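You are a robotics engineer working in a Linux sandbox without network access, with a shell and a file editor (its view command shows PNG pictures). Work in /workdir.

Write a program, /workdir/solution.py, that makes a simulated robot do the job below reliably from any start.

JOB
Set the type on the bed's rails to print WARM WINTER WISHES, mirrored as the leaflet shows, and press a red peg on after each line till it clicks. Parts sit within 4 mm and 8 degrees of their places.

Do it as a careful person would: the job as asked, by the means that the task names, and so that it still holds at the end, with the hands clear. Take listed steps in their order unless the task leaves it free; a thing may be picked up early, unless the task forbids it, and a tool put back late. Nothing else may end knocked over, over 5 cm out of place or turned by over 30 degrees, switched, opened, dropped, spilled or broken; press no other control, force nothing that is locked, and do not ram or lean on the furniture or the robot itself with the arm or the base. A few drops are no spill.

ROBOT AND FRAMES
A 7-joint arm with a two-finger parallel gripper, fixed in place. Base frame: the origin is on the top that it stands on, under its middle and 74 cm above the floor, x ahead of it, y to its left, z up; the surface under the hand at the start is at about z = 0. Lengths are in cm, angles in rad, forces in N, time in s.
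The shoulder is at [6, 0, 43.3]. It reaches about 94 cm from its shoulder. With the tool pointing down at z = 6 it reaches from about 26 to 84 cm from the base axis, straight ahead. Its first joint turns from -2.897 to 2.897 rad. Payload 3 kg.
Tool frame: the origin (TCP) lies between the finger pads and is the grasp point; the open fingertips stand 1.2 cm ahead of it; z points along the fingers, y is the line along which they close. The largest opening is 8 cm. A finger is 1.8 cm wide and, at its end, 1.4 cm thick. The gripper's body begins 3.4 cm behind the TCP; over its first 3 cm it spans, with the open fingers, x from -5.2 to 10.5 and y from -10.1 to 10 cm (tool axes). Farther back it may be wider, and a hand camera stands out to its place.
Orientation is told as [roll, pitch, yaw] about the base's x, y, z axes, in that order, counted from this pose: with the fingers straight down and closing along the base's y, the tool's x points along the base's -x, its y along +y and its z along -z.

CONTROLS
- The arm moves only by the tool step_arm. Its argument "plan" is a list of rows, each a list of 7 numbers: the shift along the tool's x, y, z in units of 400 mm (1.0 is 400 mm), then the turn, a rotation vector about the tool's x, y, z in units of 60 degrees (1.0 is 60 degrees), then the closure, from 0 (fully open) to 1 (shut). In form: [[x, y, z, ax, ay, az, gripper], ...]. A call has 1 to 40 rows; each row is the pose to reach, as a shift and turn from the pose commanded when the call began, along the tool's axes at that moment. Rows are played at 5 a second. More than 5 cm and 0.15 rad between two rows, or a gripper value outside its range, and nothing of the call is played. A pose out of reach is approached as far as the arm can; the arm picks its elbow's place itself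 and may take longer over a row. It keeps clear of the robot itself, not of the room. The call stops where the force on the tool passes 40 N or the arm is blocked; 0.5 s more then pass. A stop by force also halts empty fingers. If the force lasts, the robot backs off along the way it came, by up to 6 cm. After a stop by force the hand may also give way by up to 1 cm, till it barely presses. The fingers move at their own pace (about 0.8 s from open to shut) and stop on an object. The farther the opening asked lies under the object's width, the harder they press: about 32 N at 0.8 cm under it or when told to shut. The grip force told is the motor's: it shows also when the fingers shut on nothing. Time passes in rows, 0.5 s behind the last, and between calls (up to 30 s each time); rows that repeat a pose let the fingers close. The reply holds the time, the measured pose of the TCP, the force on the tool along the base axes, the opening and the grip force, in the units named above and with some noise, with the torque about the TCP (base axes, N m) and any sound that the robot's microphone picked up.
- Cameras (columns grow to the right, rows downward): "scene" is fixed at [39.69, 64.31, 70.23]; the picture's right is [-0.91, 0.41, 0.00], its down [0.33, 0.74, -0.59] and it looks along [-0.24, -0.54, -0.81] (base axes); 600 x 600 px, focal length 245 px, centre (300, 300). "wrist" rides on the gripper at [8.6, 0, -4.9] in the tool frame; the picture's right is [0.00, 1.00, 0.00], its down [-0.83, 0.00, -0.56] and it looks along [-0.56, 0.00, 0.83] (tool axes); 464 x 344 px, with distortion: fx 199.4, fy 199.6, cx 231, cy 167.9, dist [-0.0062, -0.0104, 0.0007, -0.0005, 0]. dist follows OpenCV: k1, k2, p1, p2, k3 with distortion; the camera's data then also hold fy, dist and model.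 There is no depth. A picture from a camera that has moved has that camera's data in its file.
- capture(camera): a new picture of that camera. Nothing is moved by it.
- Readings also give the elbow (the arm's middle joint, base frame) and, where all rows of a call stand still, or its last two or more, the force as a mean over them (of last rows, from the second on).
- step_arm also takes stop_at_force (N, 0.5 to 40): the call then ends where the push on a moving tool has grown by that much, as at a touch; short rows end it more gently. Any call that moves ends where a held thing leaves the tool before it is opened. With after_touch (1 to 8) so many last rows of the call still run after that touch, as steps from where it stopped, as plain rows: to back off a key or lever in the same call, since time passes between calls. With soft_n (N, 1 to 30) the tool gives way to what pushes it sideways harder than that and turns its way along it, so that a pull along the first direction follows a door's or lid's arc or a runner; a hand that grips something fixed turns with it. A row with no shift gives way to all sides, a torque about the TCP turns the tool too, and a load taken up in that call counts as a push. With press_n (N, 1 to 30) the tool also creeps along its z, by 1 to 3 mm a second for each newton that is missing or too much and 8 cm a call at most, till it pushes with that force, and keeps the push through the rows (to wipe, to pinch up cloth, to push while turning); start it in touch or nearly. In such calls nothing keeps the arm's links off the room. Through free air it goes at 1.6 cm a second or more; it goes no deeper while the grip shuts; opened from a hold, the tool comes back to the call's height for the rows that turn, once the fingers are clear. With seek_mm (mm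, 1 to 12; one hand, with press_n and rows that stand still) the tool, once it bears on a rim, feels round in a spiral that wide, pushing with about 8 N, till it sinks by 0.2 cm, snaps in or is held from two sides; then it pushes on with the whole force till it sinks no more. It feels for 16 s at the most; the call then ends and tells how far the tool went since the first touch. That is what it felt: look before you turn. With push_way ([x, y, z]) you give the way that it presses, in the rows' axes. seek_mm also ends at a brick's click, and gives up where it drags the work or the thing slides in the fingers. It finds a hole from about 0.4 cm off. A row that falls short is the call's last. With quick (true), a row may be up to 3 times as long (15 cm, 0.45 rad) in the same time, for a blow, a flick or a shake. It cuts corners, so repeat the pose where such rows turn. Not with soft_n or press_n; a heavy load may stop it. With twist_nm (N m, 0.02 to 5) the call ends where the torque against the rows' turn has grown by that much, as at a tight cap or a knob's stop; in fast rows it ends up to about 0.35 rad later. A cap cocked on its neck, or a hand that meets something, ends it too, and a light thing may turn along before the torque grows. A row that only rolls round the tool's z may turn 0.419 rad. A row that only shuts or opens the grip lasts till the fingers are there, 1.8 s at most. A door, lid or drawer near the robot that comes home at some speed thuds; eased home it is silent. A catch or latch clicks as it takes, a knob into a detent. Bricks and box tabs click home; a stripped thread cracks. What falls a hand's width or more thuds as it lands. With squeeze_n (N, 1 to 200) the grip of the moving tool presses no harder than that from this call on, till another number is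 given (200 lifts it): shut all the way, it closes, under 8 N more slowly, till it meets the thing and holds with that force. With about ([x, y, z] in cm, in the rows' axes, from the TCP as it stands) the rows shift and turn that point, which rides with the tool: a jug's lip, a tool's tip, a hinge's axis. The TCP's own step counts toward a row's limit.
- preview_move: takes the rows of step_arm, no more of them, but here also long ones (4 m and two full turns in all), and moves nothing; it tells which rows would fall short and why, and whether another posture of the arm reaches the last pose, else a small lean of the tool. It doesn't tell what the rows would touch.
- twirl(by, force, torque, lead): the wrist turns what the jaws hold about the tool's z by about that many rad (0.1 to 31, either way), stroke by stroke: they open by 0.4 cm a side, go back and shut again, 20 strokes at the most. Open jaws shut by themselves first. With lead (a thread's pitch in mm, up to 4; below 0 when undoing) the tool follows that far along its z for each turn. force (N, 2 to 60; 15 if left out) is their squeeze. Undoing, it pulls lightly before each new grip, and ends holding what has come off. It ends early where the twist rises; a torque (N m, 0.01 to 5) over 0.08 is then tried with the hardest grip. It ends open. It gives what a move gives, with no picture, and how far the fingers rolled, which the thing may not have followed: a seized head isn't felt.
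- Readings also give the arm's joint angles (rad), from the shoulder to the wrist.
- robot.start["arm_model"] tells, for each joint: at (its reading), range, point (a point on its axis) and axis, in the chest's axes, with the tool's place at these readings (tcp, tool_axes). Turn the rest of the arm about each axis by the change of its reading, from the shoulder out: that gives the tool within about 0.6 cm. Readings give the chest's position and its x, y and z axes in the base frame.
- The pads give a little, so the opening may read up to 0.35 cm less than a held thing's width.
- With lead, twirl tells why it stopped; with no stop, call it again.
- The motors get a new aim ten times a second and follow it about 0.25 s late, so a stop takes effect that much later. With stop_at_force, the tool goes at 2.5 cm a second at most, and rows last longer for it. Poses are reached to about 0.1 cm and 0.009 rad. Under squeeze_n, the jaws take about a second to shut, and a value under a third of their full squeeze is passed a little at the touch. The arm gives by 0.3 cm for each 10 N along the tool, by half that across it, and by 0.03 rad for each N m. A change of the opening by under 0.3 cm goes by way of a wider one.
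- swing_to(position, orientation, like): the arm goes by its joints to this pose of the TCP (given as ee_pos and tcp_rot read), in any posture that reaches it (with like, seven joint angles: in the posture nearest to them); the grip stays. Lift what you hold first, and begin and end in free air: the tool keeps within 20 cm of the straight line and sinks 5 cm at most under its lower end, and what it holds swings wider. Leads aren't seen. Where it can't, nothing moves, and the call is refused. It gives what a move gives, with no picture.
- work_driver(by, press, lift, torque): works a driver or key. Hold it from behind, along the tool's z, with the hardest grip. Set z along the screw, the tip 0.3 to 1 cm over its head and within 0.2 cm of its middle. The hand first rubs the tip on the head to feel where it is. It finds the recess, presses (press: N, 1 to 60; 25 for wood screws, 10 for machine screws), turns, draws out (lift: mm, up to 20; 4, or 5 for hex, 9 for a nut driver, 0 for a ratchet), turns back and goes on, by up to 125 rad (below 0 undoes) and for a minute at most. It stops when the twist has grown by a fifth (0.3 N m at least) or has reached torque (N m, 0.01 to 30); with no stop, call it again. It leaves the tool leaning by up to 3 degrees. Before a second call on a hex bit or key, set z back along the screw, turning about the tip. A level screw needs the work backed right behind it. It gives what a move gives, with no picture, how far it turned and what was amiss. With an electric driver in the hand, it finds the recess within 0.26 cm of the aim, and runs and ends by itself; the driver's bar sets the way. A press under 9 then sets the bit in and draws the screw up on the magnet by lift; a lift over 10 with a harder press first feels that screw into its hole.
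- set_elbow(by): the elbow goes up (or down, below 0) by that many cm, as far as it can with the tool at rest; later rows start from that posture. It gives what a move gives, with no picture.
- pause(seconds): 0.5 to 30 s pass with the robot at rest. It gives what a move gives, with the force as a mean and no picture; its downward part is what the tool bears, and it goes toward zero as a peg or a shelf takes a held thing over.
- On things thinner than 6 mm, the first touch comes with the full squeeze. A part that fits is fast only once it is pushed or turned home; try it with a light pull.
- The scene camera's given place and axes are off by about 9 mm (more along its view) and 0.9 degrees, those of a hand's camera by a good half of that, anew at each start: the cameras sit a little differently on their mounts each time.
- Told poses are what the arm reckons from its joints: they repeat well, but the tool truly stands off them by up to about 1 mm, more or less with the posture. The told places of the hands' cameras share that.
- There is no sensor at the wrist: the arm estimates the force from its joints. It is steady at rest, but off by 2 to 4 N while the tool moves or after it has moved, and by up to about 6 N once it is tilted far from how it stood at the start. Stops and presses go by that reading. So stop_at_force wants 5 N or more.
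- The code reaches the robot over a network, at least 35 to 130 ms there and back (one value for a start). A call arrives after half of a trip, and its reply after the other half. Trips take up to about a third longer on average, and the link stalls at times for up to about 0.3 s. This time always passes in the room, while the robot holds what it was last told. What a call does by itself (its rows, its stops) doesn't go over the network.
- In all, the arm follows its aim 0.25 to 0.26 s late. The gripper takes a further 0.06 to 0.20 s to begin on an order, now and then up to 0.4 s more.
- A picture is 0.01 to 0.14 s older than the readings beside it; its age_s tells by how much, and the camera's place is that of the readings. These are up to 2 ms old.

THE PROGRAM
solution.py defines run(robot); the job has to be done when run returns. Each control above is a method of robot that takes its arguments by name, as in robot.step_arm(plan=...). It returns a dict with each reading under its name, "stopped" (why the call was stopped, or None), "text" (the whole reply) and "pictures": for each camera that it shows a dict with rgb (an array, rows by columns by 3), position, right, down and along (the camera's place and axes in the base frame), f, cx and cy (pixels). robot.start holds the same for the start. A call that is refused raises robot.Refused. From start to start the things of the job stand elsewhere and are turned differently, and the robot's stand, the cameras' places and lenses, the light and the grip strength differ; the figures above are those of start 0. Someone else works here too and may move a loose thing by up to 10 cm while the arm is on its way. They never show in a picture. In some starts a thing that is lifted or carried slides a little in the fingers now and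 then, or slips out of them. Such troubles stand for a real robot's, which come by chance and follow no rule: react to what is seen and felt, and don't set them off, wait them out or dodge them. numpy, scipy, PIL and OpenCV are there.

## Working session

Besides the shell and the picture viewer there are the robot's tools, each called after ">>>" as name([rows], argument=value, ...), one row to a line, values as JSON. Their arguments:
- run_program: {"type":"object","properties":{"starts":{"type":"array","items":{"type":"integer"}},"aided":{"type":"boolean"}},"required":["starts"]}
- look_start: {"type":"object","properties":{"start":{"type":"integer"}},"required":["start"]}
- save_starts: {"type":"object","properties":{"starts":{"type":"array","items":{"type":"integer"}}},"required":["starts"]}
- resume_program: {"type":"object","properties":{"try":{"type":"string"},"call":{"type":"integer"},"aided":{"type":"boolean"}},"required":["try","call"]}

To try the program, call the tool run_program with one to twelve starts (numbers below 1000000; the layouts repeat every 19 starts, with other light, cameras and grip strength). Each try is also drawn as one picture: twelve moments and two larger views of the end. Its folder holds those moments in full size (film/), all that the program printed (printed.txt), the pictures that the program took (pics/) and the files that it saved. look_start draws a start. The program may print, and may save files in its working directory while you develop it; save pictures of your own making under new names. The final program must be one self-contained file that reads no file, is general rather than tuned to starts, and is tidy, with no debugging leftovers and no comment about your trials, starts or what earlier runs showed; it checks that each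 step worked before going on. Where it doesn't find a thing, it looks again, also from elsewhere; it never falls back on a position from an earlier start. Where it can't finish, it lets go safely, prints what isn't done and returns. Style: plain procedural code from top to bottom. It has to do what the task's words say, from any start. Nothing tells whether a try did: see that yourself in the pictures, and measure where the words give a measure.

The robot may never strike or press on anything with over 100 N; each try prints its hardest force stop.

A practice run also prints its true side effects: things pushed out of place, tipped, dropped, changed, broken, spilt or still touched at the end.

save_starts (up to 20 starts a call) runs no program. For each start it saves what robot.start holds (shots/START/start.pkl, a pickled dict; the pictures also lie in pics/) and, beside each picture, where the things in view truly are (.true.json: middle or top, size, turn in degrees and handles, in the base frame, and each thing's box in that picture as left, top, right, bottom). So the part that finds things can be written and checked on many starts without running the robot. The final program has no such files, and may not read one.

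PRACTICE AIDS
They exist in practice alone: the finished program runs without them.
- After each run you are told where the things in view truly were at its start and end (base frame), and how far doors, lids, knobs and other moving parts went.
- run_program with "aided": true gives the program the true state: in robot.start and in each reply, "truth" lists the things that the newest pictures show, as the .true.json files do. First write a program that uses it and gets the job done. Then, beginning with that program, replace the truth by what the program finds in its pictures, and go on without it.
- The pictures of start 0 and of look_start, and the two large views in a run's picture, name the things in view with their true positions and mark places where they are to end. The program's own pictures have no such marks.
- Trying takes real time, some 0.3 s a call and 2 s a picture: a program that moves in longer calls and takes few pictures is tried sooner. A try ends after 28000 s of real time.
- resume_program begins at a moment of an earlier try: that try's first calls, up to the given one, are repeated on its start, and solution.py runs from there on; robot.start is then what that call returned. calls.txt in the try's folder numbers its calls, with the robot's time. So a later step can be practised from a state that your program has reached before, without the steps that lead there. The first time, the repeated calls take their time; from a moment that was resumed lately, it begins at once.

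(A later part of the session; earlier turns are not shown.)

>>> run_program(starts=[751,752,753,754,755,756,757,758,759,760,761,762])

```text
start 751: the program ran to its end; ended at 893 s after 573 calls; force stops 0; side effects: none; picture: runs/046_start751/film.png
truly, at the start (base frame, cm): letter w block middle [40.7, 37.7, 1.2], turned 98.0 degrees; letter a block middle [63.9, 35.1, 2.1], turned 52.0 degrees; letter r block middle [58.5, 38.7, 2.1], turned 78.0 degrees; letter m block middle [43.3, -6.6, 2.1], turned 138.0 degrees; snowflake block middle [46.1, -2.5, 2.1], turned 172.0 degrees; letter w block middle [25.8, 0.5, 2.1], turned -53.0 degrees; letter i block middle [27.4, -15.5, 1.7], turned 154.0 degrees; letter n block middle [54.2, 33.5, 2.1], turned -73.0 degrees; letter t block middle [67.8, 24.7, 2.1], turned -31.0 degrees; letter e block middle [36.3, 0.8, 2.1], turned 79.0 degrees; letter r block middle [59.6, 48.7, 1.1], turned 134.0 degrees; letter w block middle [64.1, 11.1, 2.1], turned -149.0 degrees; letter i block middle [75.8, 31.3, 2.1], turned -8.0 degrees; letter s block middle [57.7, 1.3, 1.1], turned -57.0 degrees; letter h block middle [24.7, -7.0, 2.1], turned -88.0 degrees; letter e block middle [77.1, 24.8, 2.1], turned -91.0 degrees
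truly, at the end (base frame, cm): letter w block middle [44.1, 9.8, 3.2], turned -135.0 degrees; letter a block middle [46.0, 11.6, 3.2], turned -135.0 degrees; letter r block middle [47.6, 13.2, 3.2], turned -135.0 degrees; letter m block middle [49.2, 14.7, 3.2], turned -135.0 degrees; snowflake block middle [51.0, 16.6, 3.2], turned 45.0 degrees; letter w block middle [40.7, 13.0, 3.2], turned -135.0 degrees; letter i block middle [38.8, 18.1, 3.2], turned -135.0 degrees; letter n block middle [43.4, 15.8, 3.2], turned -135.0 degrees; letter t block middle [45.0, 17.3, 3.2], turned -135.0 degrees; letter e block middle [46.5, 18.8, 3.2], turned -135.0 degrees; letter r block middle [47.9, 20.3, 3.2], turned -135.0 degrees; letter w block middle [37.3, 16.5, 3.2], turned -135.0 degrees; letter i block middle [42.2, 14.6, 3.2], turned -135.0 degrees; letter s block middle [44.3, 23.6, 3.2], turned -135.0 degrees; letter h block middle [41.5, 20.8, 3.2], turned -135.0 degrees; letter e block middle [42.9, 22.1, 3.2], turned -135.0 degrees

start 752: the program ran to its end; ended at 855 s after 543 calls; force stops 0; side effects: none; picture: runs/046_start752/film.png
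truly, at the start (base frame, cm): letter w block middle [25.0, 67.6, 2.1], turned 178.0 degrees; letter a block middle [35.6, 43.2, 2.1], turned -9.0 degrees; letter r block middle [12.7, 69.0, 1.1], turned -17.0 degrees; letter m block middle [37.2, 10.0, 2.1], turned -1.0 degrees; snowflake block middle [7.1, 33.9, 1.2], turned -33.0 degrees; letter w block middle [37.8, 2.3, 1.6], turned -119.0 degrees; letter i block middle [27.4, 1.2, 1.2], turned -28.0 degrees; letter n block middle [26.9, 61.5, 2.1], turned 108.0 degrees; letter t block middle [38.7, 54.6, 2.1], turned 120.0 degrees; letter e block middle [41.2, 18.0, 2.1], turned 40.0 degrees; letter r block middle [19.3, 72.4, 2.1], turned 96.0 degrees; letter w block middle [33.0, 1.7, 1.2], turned 177.0 degrees; letter i block middle [29.9, 68.9, 2.1], turned -172.0 degrees; letter s block middle [25.4, 9.5, 2.1], turned 96.0 degrees; letter h block middle [35.6, 34.7, 2.1], turned -37.0 degrees; letter e block middle [26.8, 75.8, 1.2], turned -25.0 degrees
truly, at the end (base frame, cm): letter w block middle [29.3, 33.2, 3.2], turned -90.0 degrees; letter a block middle [29.3, 35.8, 3.2], turned -90.0 degrees; letter r block middle [24.4, 43.1, 3.2], turned -90.0 degrees; letter m block middle [29.3, 40.2, 3.2], turned -90.0 degrees; snowflake block middle [29.3, 42.8, 3.2], turned -90.0 degrees; letter w block middle [19.7, 33.1, 3.2], turned -90.0 degrees; letter i block middle [19.7, 35.2, 3.2], turned 90.0 degrees; letter n block middle [24.5, 36.8, 3.2], turned 90.0 degrees; letter t block middle [24.5, 39.0, 3.2], turned -90.0 degrees; letter e block middle [24.5, 41.1, 3.2], turned -90.0 degrees; letter r block middle [29.3, 37.9, 3.2], turned -90.0 degrees; letter w block middle [24.5, 33.0,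 3.2], turned -90.0 degrees; letter i block middle [24.4, 35.1, 3.2], turned -90.0 degrees; letter s block middle [19.6, 43.0, 3.2], turned -90.0 degrees; letter h block middle [19.7, 39.0, 3.2], turned -90.0 degrees; letter e block middle [19.7, 41.0, 3.2], turned -90.0 degrees

start 753: the program ran to its end; ended at 716 s after 490 calls; force stops 0; side effects: none; picture: runs/046_start753/film.png
truly, at the start (base frame, cm): letter w block middle [21.1, 67.7, 2.1], turned 132.0 degrees; letter a block middle [5.7, 46.5, 1.2], turned -175.0 degrees; letter r block middle [36.8, 55.3, 2.1], turned -81.0 degrees; letter m block middle [41.4, 38.5, 2.1], turned -51.0 degrees; snowflake block middle [38.3, 17.1, 2.1], turned 173.0 degrees; letter w block middle [32.1, 25.0, 2.1], turned -97.0 degrees; letter i block middle [13.5, 38.7, 1.6], turned -86.0 degrees; letter n block middle [16.3, 80.4, 1.0], turned 33.0 degrees; letter t block middle [25.2, 73.8, 2.1], turned 140.0 degrees; letter e block middle [23.1, 16.5, 2.1], turned -69.0 degrees; letter r block middle [42.8, 52.0, 2.1], turned -17.0 degrees; letter w block middle [31.9, 6.2, 1.2], turned -157.0 degrees; letter i block middle [5.9, 60.3, 1.2], turned 32.0 degrees; letter s block middle [43.9, 26.4, 1.8], turned 123.0 degrees; letter h block middle [36.2, 34.4, 2.1], turned -156.0 degrees; letter e block middle [41.0, 67.3, 2.1], turned 54.0 degrees
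truly, at the end (base frame, cm): letter w block middle [29.3, 38.1, 3.2], turned -90.0 degrees; letter a block middle [29.3, 40.8, 3.2], turned -90.0 degrees; letter r block middle [29.3, 42.9, 3.2], turned -90.0 degrees; letter m block middle [29.3, 45.2, 3.2], turned -90.0 degrees; snowflake block middle [29.3, 47.8, 3.2], turned -90.0 degrees; letter w block middle [24.5, 38.0, 3.2], turned -90.0 degrees; letter i block middle [19.7, 40.2, 3.2], turned -90.0 degrees; letter n block middle [24.5, 41.8, 3.2], turned 90.0 degrees; letter t block middle [24.5, 44.0, 3.2], turned -90.0 degrees; letter e block middle [19.7, 46.0, 3.2], turned -90.0 degrees; letter r block middle [24.5, 48.2, 3.2], turned -90.0 degrees; letter w block middle [19.7, 38.0, 3.2], turned -90.0 degrees; letter i block middle [24.5, 40.1, 3.2], turned 90.0 degrees; letter s block middle [19.6, 48.0, 3.2], turned -90.0 degrees; letter h block middle [19.6, 44.0, 3.2], turned -90.0 degrees; letter e block middle [24.5, 46.2, 3.2], turned -90.0 degrees

start 754: the program ran to its end; ended at 1036 s after 669 calls; force stops 0; side effects: none; picture: runs/046_start754/film.png
truly, at the start (base frame, cm): letter w block middle [12.9, 74.1, 1.2], turned 117.0 degrees; letter a block middle [46.6, 47.6, 1.1], turned 20.0 degrees; letter r block middle [30.6, 75.3, 2.1], turned -35.0 degrees; letter m block middle [37.5, 17.2, 2.1], turned 74.0 degrees; snowflake block middle [37.8, 9.6, 2.1], turned -165.0 degrees; letter w block middle [37.4, 47.2, 2.1], turned 47.0 degrees; letter i block middle [32.9, 3.0, 1.2], turned 159.0 degrees; letter n block middle [39.5, 59.9, 2.1], turned -91.0 degrees; letter t block middle [8.1, 34.9, 1.2], turned 113.0 degrees; letter e block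 middle [22.5, 13.7, 2.1], turned 94.0 degrees; letter r block middle [8.1, 47.4, 1.2], turned -176.0 degrees; letter w block middle [22.0, 5.6, 1.2], turned 155.0 degrees; letter i block middle [44.2, 56.5, 1.2], turned -164.0 degrees; letter s block middle [23.1, 22.1, 2.1], turned 102.0 degrees; letter h block middle [29.9, 9.8, 2.1], turned 65.0 degrees; letter e block middle [12.6, 60.1, 1.2], turned 74.0 degrees
truly, at the end (base frame, cm): letter w block middle [24.5, 38.0, 3.2], turned -90.0 degrees; letter a block middle [29.3, 40.8, 3.2], turned -90.0 degrees; letter r block middle [24.5, 48.2, 3.2], turned -90.0 degrees; letter m block middle [29.3, 45.2, 3.2], turned -90.0 degrees; snowflake block middle [29.3, 47.7, 3.2], turned 90.0 degrees; letter w block middle [29.3, 38.1, 3.2], turned -90.0 degrees; letter i block middle [24.5, 40.1, 3.2], turned -90.0 degrees; letter n block middle [24.5, 41.8, 3.2], turned 90.0 degrees; letter t block middle [24.5, 44.0, 3.2], turned -90.0 degrees; letter e block middle [19.7, 46.0, 3.2], turned -89.0 degrees; letter r block middle [29.3, 42.9, 3.2], turned -90.0 degrees; letter w block middle [19.6, 38.0, 3.2], turned -90.0 degrees; letter i block middle [19.7, 40.2, 3.2], turned 90.0 degrees; letter s block middle [19.7, 41.9, 3.2], turned -90.0 degrees; letter h block middle [19.7, 44.0, 3.2], turned -90.0 degrees; letter e block middle [24.5, 46.2, 3.2], turned -90.0 degrees
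A part slipped out of the fingers; looking for it.
A part slipped out of the fingers; looking for it.

start 755: the program ran to its end; ended at 900 s after 568 calls; force stops 0; side effects: none; picture: runs/046_start755/film.png
truly, at the start (base frame, cm): letter w block middle [33.2, 58.1, 2.1], turned 124.0 degrees; letter a block middle [16.6, 73.0, 1.2], turned 100.0 degrees; letter r block middle [22.1, 55.3, 2.1], turned 74.0 degrees; letter m block middle [45.5, 29.3, 1.2], turned 1.0 degrees; snowflake block middle [41.1, 12.1, 2.1], turned -133.0 degrees; letter w block middle [38.0, 32.6, 2.1], turned 2.0 degrees; letter i block middle [6.1, 32.4, 1.2], turned 134.0 degrees; letter n block middle [42.6, 46.0, 2.1], turned -44.0 degrees; letter t block middle [41.0, 56.9, 2.1], turned -106.0 degrees; letter e block middle [28.3, 6.3, 2.1], turned 41.0 degrees; letter r block middle [5.7, 39.2, 1.2], turned -178.0 degrees; letter w block middle [6.6, 25.4, 1.2], turned 158.0 degrees; letter i block middle [10.6, 36.4, 1.2], turned -173.0 degrees; letter s block middle [35.2, 7.4, 2.1], turned -175.0 degrees; letter h block middle [22.0, 11.5, 2.1], turned -122.0 degrees; letter e block middle [8.5, 44.8, 1.2], turned -51.0 degrees
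truly, at the end (base frame, cm): letter w block middle [29.3, 28.1, 3.2], turned -90.0 degrees; letter a block middle [29.3, 30.8, 3.2], turned -90.0 degrees; letter r block middle [29.3, 32.9, 3.2], turned -90.0 degrees; letter m block middle [29.3, 35.2, 3.2], turned -90.0 degrees; snowflake block middle [29.3, 37.8, 3.2], turned 90.0 degrees; letter w block middle [24.5, 28.0, 3.2], turned -90.0 degrees; letter i block middle [24.5, 30.1, 3.2], turned 90.0 degrees; letter n block middle [24.5, 31.8, 3.2], turned 90.0 degrees; letter t block middle [24.5, 34.0, 3.2], turned -90.0 degrees; letter e block middle [19.6, 36.0, 3.2], turned -90.0 degrees; letter r block middle [24.5, 38.2, 3.2], turned -90.0 degrees; letter w block middle [19.7, 28.0, 3.2], turned -90.0 degrees; letter i block middle [19.7, 30.2, 3.2], turned 90.0 degrees; letter s block middle [19.7, 31.9, 3.2], turned -90.0 degrees; letter h block middle [19.7, 34.0, 3.2], turned -90.0 degrees; letter e block middle [24.5, 36.1, 3.2], turned -90.0 degrees
A part slipped out of the fingers; looking for it.
A part slipped out of the fingers; looking for it.
A part slipped out of the fingers; looking for it.

start 756: the program ran to its end; ended at 707 s after 475 calls; force stops 0; side effects: none; picture: runs/046_start756/film.png
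truly, at the start (base frame, cm): letter w block middle [72.7, -13.4, 1.6], turned -95.0 degrees; letter a block middle [79.9, -23.1, 1.2], turned -107.0 degrees; letter r block middle [71.6, -20.0, 2.1], turned -118.0 degrees; letter m block middle [14.0, -22.3, 2.1], turned 21.0 degrees; snowflake block middle [20.8, -28.1, 2.1], turned -141.0 degrees; letter w block middle [5.0, -14.4, 1.2], turned 40.0 degrees; letter i block middle [10.5, -39.9, 2.1], turned 39.0 degrees; letter n block middle [65.7, -41.9, 2.1], turned -45.0 degrees; letter t block middle [66.3, -16.8, 2.1], turned -170.0 degrees; letter e block middle [38.5, -13.4, 1.2], turned -78.0 degrees; letter r block middle [80.5, -17.9, 1.2], turned -11.0 degrees; letter w block middle [45.8, -43.7, 1.8], turned 10.0 degrees; letter i block middle [81.2, -38.1, 1.2], turned 30.0 degrees; letter s block middle [5.7, -35.8, 1.2], turned 169.0 degrees; letter h block middle [46.1, -6.6, 1.2], turned 67.0 degrees; letter e block middle [65.4, -36.1, 2.1], turned -5.0 degrees
truly, at the end (base frame, cm): letter w block middle [38.2, -29.3, 3.2], turned 180.0 degrees; letter a block middle [40.8, -29.3, 3.2], turned 180.0 degrees; letter r block middle [43.0, -29.3, 3.2], turned -180.0 degrees; letter m block middle [45.2, -29.3, 3.2], turned 180.0 degrees; snowflake block middle [47.7, -29.3, 3.2], turned -180.0 degrees; letter w block middle [37.9, -24.5, 3.2], turned -180.0 degrees; letter i block middle [40.1, -24.5, 3.2], turned 0.0 degrees; letter n block middle [41.8, -24.4, 3.2], turned -180.0 degrees; letter t block middle [44.0, -24.5, 3.2], turned 180.0 degrees; letter e block middle [46.0, -19.7, 3.2], turned -180.0 degrees; letter r block middle [48.2, -24.5, 3.2], turned -180.0 degrees;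 letter w block middle [38.0, -19.6, 3.2], turned -180.0 degrees; letter i block middle [40.2, -19.7, 3.2], turned -180.0 degrees; letter s block middle [41.9, -19.7, 3.2], turned -180.0 degrees; letter h block middle [44.0, -19.6, 3.2], turned -180.0 degrees; letter e block middle [46.1, -24.5, 3.2], turned -180.0 degrees

start 757: the program ran to its end; ended at 959 s after 620 calls; force stops 0; side effects: none; picture: runs/046_start757/film.png
truly, at the start (base frame, cm): letter w block middle [24.7, 63.6, 2.1], turned -93.0 degrees; letter a block middle [5.2, 64.8, 1.2], turned -88.0 degrees; letter r block middle [23.3, 76.1, 1.2], turned 44.0 degrees; letter m block middle [45.9, 13.6, 1.2], turned 2.0 degrees; snowflake block middle [13.3, 49.5, 1.2], turned -99.0 degrees; letter w block middle [43.9, 41.2, 1.8], turned 167.0 degrees; letter i block middle [18.2, 2.0, 1.2], turned 71.0 degrees; letter n block middle [29.0, 59.0, 2.1], turned 85.0 degrees; letter t block middle [18.7, 75.2, 1.2], turned 62.0 degrees; letter e block middle [38.5, 25.0, 2.1], turned -81.0 degrees; letter r block middle [39.1, 60.6, 2.1], turned -23.0 degrees; letter w block middle [44.6, 2.9, 1.2], turned 126.0 degrees; letter i block middle [4.7, 36.3, 1.2], turned -175.0 degrees; letter s block middle [11.8, 35.8, 1.2], turned -108.0 degrees; letter h block middle [44.4, 34.7, 1.6], turned -86.0 degrees; letter e block middle [20.2, 63.3, 2.1], turned -147.0 degrees
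truly, at the end (base frame, cm): letter w block middle [24.5, 33.0, 3.2], turned -90.0 degrees; letter a block middle [29.3, 35.8, 3.2], turned -90.0 degrees; letter r block middle [24.5, 43.3, 3.2], turned -90.0 degrees; letter m block middle [29.3, 40.2, 3.2], turned -90.0 degrees; snowflake block middle [29.3, 42.7, 3.2], turned 90.0 degrees; letter w block middle [19.7, 33.1, 3.2], turned -90.0 degrees; letter i block middle [19.6, 35.2, 3.2], turned -90.0 degrees; letter n block middle [24.5, 36.9, 3.2], turned -90.0 degrees; letter t block middle [24.5, 39.1, 3.2], turned -90.0 degrees; letter e block middle [19.7, 41.0, 3.2], turned -90.0 degrees; letter r block middle [29.3, 38.0, 3.2], turned -90.0 degrees; letter w block middle [29.3, 33.2, 3.2], turned -89.0 degrees; letter i block middle [24.5, 35.2, 3.2], turned 90.0 degrees; letter s block middle [19.6, 43.1, 3.2], turned -90.0 degrees; letter h block middle [19.7, 39.0, 3.2], turned -90.0 degrees; letter e block middle [24.5, 41.2, 3.2], turned -90.0 degrees
A part slipped out of the fingers; looking for it.
A part slipped out of the fingers; looking for it.
A part slipped out of the fingers; looking for it.

start 758: the program ran to its end; ended at 1199 s after 725 calls; force stops 0; side effects: none; picture: runs/046_start758/film.png
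truly, at the start (base frame, cm): letter w block middle [50.7, 35.0, 1.2], turned 148.0 degrees; letter a block middle [52.5, 40.7, 1.2], turned 39.0 degrees; letter r block middle [67.8, 26.2, 1.2], turned -20.0 degrees; letter m block middle [30.6, -22.1, 2.1], turned -157.0 degrees; snowflake block middle [26.4, -28.9, 2.1], turned -18.0 degrees; letter w block middle [32.8, -27.0, 2.1], turned -60.0 degrees; letter i block middle [40.2, -16.1, 2.1], turned -32.0 degrees; letter n block middle [59.1, 17.7, 2.1], turned -153.0 degrees; letter t block middle [40.1, 32.6, 1.2], turned -91.0 degrees; letter e block middle [32.1, -33.0, 1.0], turned -38.0 degrees; letter r block middle [64.1, 11.9, 2.1], turned -148.0 degrees; letter w block middle [33.8, 15.3, 1.6], turned 74.0 degrees; letter i block middle [45.9, 24.0, 2.1], turned 30.0 degrees; letter s block middle [46.9, -15.1, 1.8], turned -102.0 degrees; letter h block middle [49.1, -3.3, 2.1], turned -124.0 degrees; letter e block middle [52.1, -7.3, 2.1], turned -59.0 degrees
truly, at the end (base frame, cm): letter w block middle [33.6, -1.1, 3.2], turned -135.0 degrees; letter a block middle [38.9, -2.6, 3.2], turned -135.0 degrees; letter r block middle [40.9, 6.1, 3.2], turned -135.0 degrees; letter m block middle [42.0, 0.5, 3.2], turned -135.0 degrees; snowflake block middle [43.8, 2.3, 3.2], turned -135.0 degrees; letter w block middle [37.1, -4.4, 3.2], turned -135.0 degrees; letter i block middle [31.8, 3.8, 3.2], turned 45.0 degrees; letter n block middle [36.3, 1.6, 3.2], turned -135.0 degrees; letter t block middle [37.9, 3.1, 3.2], turned -135.0 degrees; letter e block middle [35.9, 8.0, 3.2], turned -135.0 degrees; letter r block middle [40.5, -1.0, 3.2], turned -135.0 degrees; letter w block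 middle [30.2, 2.4, 3.2], turned -135.0 degrees; letter i block middle [35.1, 0.4, 3.2], turned 45.0 degrees; letter s block middle [37.4, 9.4, 3.2], turned -135.0 degrees; letter h block middle [34.5, 6.6, 3.2], turned -135.0 degrees; letter e block middle [39.3, 4.7, 3.2], turned -135.0 degrees
A part slipped out of the fingers; looking for it.
A part slipped out of the fingers; looking for it.
A part slipped out of the fingers; looking for it.
A part slipped out of the fingers; looking for it.
A part slipped out of the fingers; looking for it.
A part slipped out of the fingers; looking for it.

start 759: the program ran to its end; ended at 897 s after 574 calls; force stops 0; side effects: none; picture: runs/046_start759/film.png
truly, at the start (base frame, cm): letter w block middle [69.7, 23.2, 2.1], turned 96.0 degrees; letter a block middle [66.9, 42.4, 2.1], turned -180.0 degrees; letter r block middle [76.5, 37.0, 1.2], turned 123.0 degrees; letter m block middle [25.5, 2.7, 2.1], turned 51.0 degrees; snowflake block middle [37.9, 27.0, 1.2], turned 28.0 degrees; letter w block middle [23.1, -5.0, 2.1], turned -52.0 degrees; letter i block middle [20.6, -12.5, 1.2], turned 131.0 degrees; letter n block middle [64.9, 13.4, 2.1], turned -23.0 degrees; letter t block middle [80.3, 23.4, 1.2], turned -84.0 degrees; letter e block middle [40.7, -11.5, 2.1], turned -59.0 degrees; letter r block middle [53.0, 48.7, 1.2], turned 124.0 degrees; letter w block middle [28.6, -13.7, 2.1], turned -169.0 degrees; letter i block middle [62.0, 39.8, 2.1], turned -15.0 degrees; letter s block middle [57.6, 0.5, 1.1], turned 150.0 degrees; letter h block middle [45.7, -7.5, 2.1], turned -72.0 degrees; letter e block middle [57.6, 41.4, 2.1], turned 157.0 degrees
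truly, at the end (base frame, cm): letter w block middle [44.2, 9.7, 3.2], turned -135.0 degrees; letter a block middle [46.0, 11.6, 3.2], turned -135.0 degrees; letter r block middle [47.9, 20.2, 3.2], turned -135.0 degrees; letter m block middle [49.2, 14.7, 3.2], turned -135.0 degrees; snowflake block middle [51.1, 16.6, 3.2], turned -135.0 degrees; letter w block middle [37.3, 16.5, 3.2], turned -135.0 degrees; letter i block middle [38.8, 18.0, 3.2], turned 45.0 degrees; letter n block middle [43.4, 15.7, 3.2], turned 45.0 degrees; letter t block middle [44.9, 17.3, 3.2], turned -135.0 degrees; letter e block middle [43.0, 22.1, 3.2], turned -135.0 degrees; letter r block middle [47.6, 13.1, 3.2], turned -135.0 degrees; letter w block middle [40.6, 13.0, 3.2], turned -135.0 degrees; letter i block middle [42.2, 14.5, 3.2], turned 45.0 degrees; letter s block middle [44.5, 23.7, 3.2], turned -136.0 degrees; letter h block middle [41.5, 20.7, 3.2], turned -135.0 degrees; letter e block middle [46.4, 18.8, 3.2], turned -135.0 degrees

start 760: the program ran to its end; ended at 721 s after 487 calls; force stops 0; side effects: none; picture: runs/046_start760/film.png
truly, at the start (base frame, cm): letter w block middle [27.9, 19.4, 1.2], turned 91.0 degrees; letter a block middle [45.3, 23.6, 2.1], turned -155.0 degrees; letter r block middle [25.5, 6.6, 1.2], turned -127.0 degrees; letter m block middle [22.1, 12.6, 1.2], turned -116.0 degrees; snowflake block middle [33.4, -19.4, 2.1], turned 42.0 degrees; letter w block middle [31.0, -6.8, 2.1], turned 68.0 degrees; letter i block middle [30.9, -13.9, 2.1], turned 22.0 degrees; letter n block middle [61.0, 12.2, 2.1], turned 34.0 degrees; letter t block middle [61.4, 39.2, 1.2], turned 49.0 degrees; letter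 e block middle [19.9, -29.9, 1.2], turned -165.0 degrees; letter r block middle [43.4, 38.8, 1.2], turned 121.0 degrees; letter w block middle [26.1, -9.8, 2.1], turned 140.0 degrees; letter i block middle [45.4, 32.8, 1.2], turned 75.0 degrees; letter h block middle [51.9, 0.6, 2.1], turned 3.0 degrees; letter e block middle [58.4, 1.1, 2.1], turned -164.0 degrees; letter s block middle [30.9, -28.4, 2.1], turned -163.0 degrees
truly, at the end (base frame, cm): letter w block middle [40.6, -0.9, 3.2], turned -135.0 degrees; letter a block middle [42.5, 1.0, 3.2], turned -135.0 degrees; letter r block middle [44.3, 9.6, 3.2], turned -135.0 degrees; letter m block middle [45.6, 4.1, 3.2], turned -135.0 degrees; snowflake block middle [47.4, 5.9, 3.2], turned -135.0 degrees; letter w block middle [37.1, 2.4, 3.2], turned -135.0 degrees; letter i block middle [35.3, 7.4, 3.2], turned 45.0 degrees; letter n block middle [39.8, 5.1, 3.2], turned 45.0 degrees; letter t block middle [41.4, 6.7, 3.2], turned -135.0 degrees; letter e block middle [42.9, 8.2, 3.2], turned -135.0 degrees; letter r block middle [44.0, 2.5, 3.2], turned -135.0 degrees; letter w block middle [33.7, 5.9, 3.2], turned -135.0 degrees; letter i block middle [38.6, 3.9, 3.2], turned 45.0 degrees; letter s block middle [40.9, 12.9, 3.2], turned -135.0 degrees; letter h block middle [38.0, 10.1, 3.2], turned -135.0 degrees; letter e block middle [39.3, 11.5, 3.2], turned -135.0 degrees
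A part slipped out of the fingers; looking for it.

start 761: the program ran to its end; ended at 731 s after 481 calls; force stops 0; side effects: none; picture: runs/046_start761/film.png
truly, at the start (base frame, cm): letter w block middle [70.0, -31.9, 1.5], turned 14.0 degrees; letter a block middle [67.2, -39.4, 2.1], turned -64.0 degrees; letter r block middle [37.1, -6.6, 1.2], turned 68.0 degrees; letter m block middle [12.1, -41.7, 2.1], turned -61.0 degrees; snowflake block middle [44.2, -35.6, 2.1], turned 176.0 degrees; letter w block middle [-2.4, -30.8, 1.6], turned 105.0 degrees; letter i block middle [0.6, -22.1, 2.1], turned 2.0 degrees; letter n block middle [64.8, -13.7, 1.2], turned 94.0 degrees; letter t block middle [44.8, -3.0, 1.2], turned -30.0 degrees; letter e block middle [6.2, -37.9, 2.1], turned -137.0 degrees; letter r block middle [68.2, -17.9, 1.8], turned 114.0 degrees; letter w block middle [-3.6, -36.9, 1.2], turned 161.0 degrees; letter i block middle [32.4, -35.8, 2.1], turned -178.0 degrees; letter s block middle [19.4, -22.3, 2.1], turned -13.0 degrees; letter h block middle [6.2, -23.9, 2.1], turned -155.0 degrees; letter e block middle [60.8, -43.4, 1.8], turned 4.0 degrees
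truly, at the end (base frame, cm): letter w block middle [28.1, -19.7, 3.2], turned 180.0 degrees; letter a block middle [30.8, -29.4, 3.2], turned 180.0 degrees; letter r block middle [33.0, -29.4, 3.2], turned -180.0 degrees; letter m block middle [35.2, -29.3, 3.2], turned -180.0 degrees; snowflake block middle [37.8, -29.3, 3.2], turned 0.0 degrees; letter w block middle [28.0, -24.6, 3.2], turned 180.0 degrees; letter i block middle [30.2, -19.7, 3.2], turned 180.0 degrees; letter n block middle [31.8, -24.5, 3.2], turned -180.0 degrees; letter t block middle [34.0, -24.5, 3.2], turned 180.0 degrees; letter e block middle [36.2, -24.5, 3.2], turned 180.0 degrees; letter r block middle [38.2, -24.5, 3.2], turned 180.0 degrees; letter w block middle [28.1, -29.4, 3.2], turned 180.0 degrees; letter i block middle [30.1, -24.5, 3.2], turned 0.0 degrees; letter s block middle [31.9, -19.7, 3.2], turned 180.0 degrees; letter h block middle [34.0, -19.7, 3.2], turned 180.0 degrees; letter e block middle [36.1, -19.7, 3.2], turned 180.0 degrees

start 762: the program ran to its end; ended at 936 s after 564 calls; force stops 0; side effects: none; picture: runs/046_start762/film.png
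truly, at the start (base frame, cm): letter w block middle [76.0, -18.7, 1.2], turned 88.0 degrees; letter a block middle [58.6, -29.2, 2.1], turned 115.0 degrees; letter r block middle [54.3, -4.8, 1.2], turned -48.0 degrees; snowflake block middle [10.3, -23.5, 2.1], turned 83.0 degrees; letter w block middle [33.0, -36.2, 2.1], turned -59.0 degrees; letter i block middle [4.9, -34.0, 2.1], turned 152.0 degrees; letter n block middle [67.6, -44.6, 1.6], turned 4.0 degrees; letter t block middle [50.8, -37.1, 2.1], turned 80.0 degrees; letter e block middle [26.8, -40.4, 2.1], turned 73.0 degrees; letter r block middle [58.2, -17.6, 2.1], turned -83.0 degrees; letter w block middle [29.9, -13.0, 1.2], turned -162.0 degrees; letter i block middle [59.5, -37.4, 2.1], turned 143.0 degrees; letter s block middle [38.9, -45.7, 1.1], turned -73.0 degrees; letter h block middle [19.6, -33.8, 2.1], turned -25.0 degrees; letter e block middle [72.2, -40.8, 2.1], turned -106.0 degrees; letter s block middle [5.6, -38.8, 2.1], turned -46.0 degrees
truly, at the end (base frame, cm): letter w block middle [32.9, -24.5, 3.2], turned -180.0 degrees; letter a block middle [35.8, -29.3, 3.2], turned 180.0 degrees; letter r block middle [43.2, -24.5, 3.2], turned -180.0 degrees; letter m block middle [40.2, -29.3, 3.2], turned -180.0 degrees; snowflake block middle [42.8, -29.3, 3.2], turned 0.0 degrees; letter w block middle [33.1, -29.3, 3.2], turned -180.0 degrees; letter i block middle [35.2, -19.7, 3.2], turned 0.0 degrees; letter n block middle [36.8, -24.5, 3.2], turned -180.0 degrees; letter t block middle [39.0, -24.5, 3.2], turned -180.0 degrees; letter e block middle [41.1, -24.5, 3.2], turned -180.0 degrees; letter r block middle [38.0, -29.3, 3.2], turned -180.0 degrees; letter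 w block middle [33.0, -19.7, 3.2], turned -180.0 degrees; letter i block middle [35.1, -24.5, 3.2], turned -180.0 degrees; letter s block middle [43.0, -19.7, 3.2], turned 180.0 degrees; letter h block middle [39.0, -19.7, 3.2], turned 180.0 degrees; letter e block middle [40.9, -19.7, 3.2], turned 180.0 degrees
A part slipped out of the fingers; looking for it.
A part slipped out of the fingers; looking for it.
```

```bash
cd /workdir && export OMP_NUM_THREADS=1 OPENBLAS_NUM_THREADS=1 && python3 fin2.py 046; for s in $(seq 751 762); do echo $s $(grep -o -i "snap" runs/046_start$s/calls.txt | wc -l) $(cat runs/046_start$s/printed.txt | sort | uniq -c | tr '\n' ' '); done; head -c 600 runs/046_start751/calls.txt
```

```text
751 leaflet moved [-0.3  0.3] o [ 0.02 -0.   -0.  ] o [ 0.03 -0.01 -0.01] o [ 0.01 -0.   -0.  ] S [-0.03 -0.05 -0.  ] S [ 0.09 -0.05  0.  ]
752 leaflet moved [0.4 0.3] o [ 0.03  0.   -0.  ] o [ 0.06 -0.04 -0.01] o [ 0.04 -0.03 -0.  ] S [-0.   -0.05 -0.  ] S [ 0.11 -0.08  0.  ]
753 leaflet moved [0.4 0.4] o [ 0.03  0.02 -0.  ] o [ 0.   -0.02 -0.01] o [-0.   -0.03 -0.01] S [-0.   -0.02 -0.  ] S [ 0.06 -0.07 -0.  ]
754 leaflet moved [0.7 0.4] o [ 0.07 -0.02 -0.  ] o [ 0.08 -0.06 -0.  ] o [ 0.06 -0.05 -0.  ] S [-0.03 -0.05  0.  ] S [-0.02 -0.09 -0.  ]
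755 leaflet moved [-0.2  0.3] o [ 0.04  0.01 -0.  ] o [ 0.04  0.   -0.  ] o [0.03 0.   0.  ] S [-0.06  0.    0.  ] S [-0.03  0.04 -0.  ]
756 leaflet moved [-0.4  0.3] o [-0.01  0.   -0.01] o [-0.01 -0.01 -0.01] o [-0.02 -0.01 -0.  ] S [-0.06  0.05 -0.  ] S [ 0.05  0.04 -0.  ]
757 leaflet moved [0.5 0.4] o [ 0.02  0.01 -0.01] o [ 0.03 -0.02 -0.01] o [ 0.02 -0.01 -0.  ] S [-0.04 -0.01 -0.  ] S [ 0.   -0.06 -0.01]
758 leaflet moved [0.6 0.4] o [ 0.07  0.02 -0.01] o [ 0.08  0.04 -0.01] o [ 0.06 -0.   -0.  ] S [-0.03 -0.01 -0.  ] S [ 0.04  0.04 -0.  ]
759 leaflet moved [0.7 0.3] o [ 0.04 -0.   -0.  ] o [ 0.03 -0.01 -0.  ] o [ 0.06 -0.01 -0.  ] S [-0.07  0.02  0.  ] S [-0.07 -0.04 -0.  ]
760 leaflet moved [0.4 0.3] o [ 0.02  0.   -0.01] o [ 0.02 -0.01 -0.01] o [ 0.01 -0.01 -0.01] S [-0.03  0.01 -0.  ] S [0.06 0.04 0.  ]
761 leaflet moved [-0.5  0.3] o [ 0.02  0.03 -0.01] o [ 0.02  0.02 -0.01] o [ 0.02  0.01 -0.01] S [-0.01  0.    0.  ] S [-0.02  0.03 -0.  ]
762 leaflet moved [-0.4  0.4] o [ 0.01  0.   -0.01] o [ 0.02 -0.02 -0.01] o [ 0.06 -0.05 -0.  ] S [ 0.    0.05 -0.  ] S [ 0.1 -0.  -0. ]
751 0
752 0
753 0
754 0 2 A part slipped out of the fingers; looking for it.
755 0 3 A part slipped out of the fingers; looking for it.
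756 0
757 0 3 A part slipped out of the fingers; looking for it.
758 0 6 A part slipped out of the fingers; looking for it.
759 0
760 0 1 A part slipped out of the fingers; looking for it.
761 0
762 0 2 A part slipped out of the fingers; looking for it.
1 2.6 s step_arm
2 2.6 s capture
3 5.8 s step_arm
4 6.7 s step_arm
5 6.8 s capture
6 9.8 s step_arm
7 9.8 s capture
8 12.4 s step_arm
9 12.5 s capture
10 14.8 s step_arm
11 14.9 s capture
12 17.7 s step_arm
13 17.8 s capture
14 19.6 s step_arm
15 19.7 s capture
16 21.1 s step_arm
17 21.2 s capture
18 22.9 s step_arm
19 22.9 s capture
20 25.0 s step_arm
21 25.0 s capture
22 27.1 s step_arm
23 27.1 s capture
24 29.0 s step_arm
25 29.0 s capture
26 30.5 s step_arm
27 30.5 s capture
28 31.7 s step_arm
29 31.8 s capture
30 33.6 s step_arm
31 33.7 s capture
32 36.8 s step_arm
33 36.8 s capture
34 50
```

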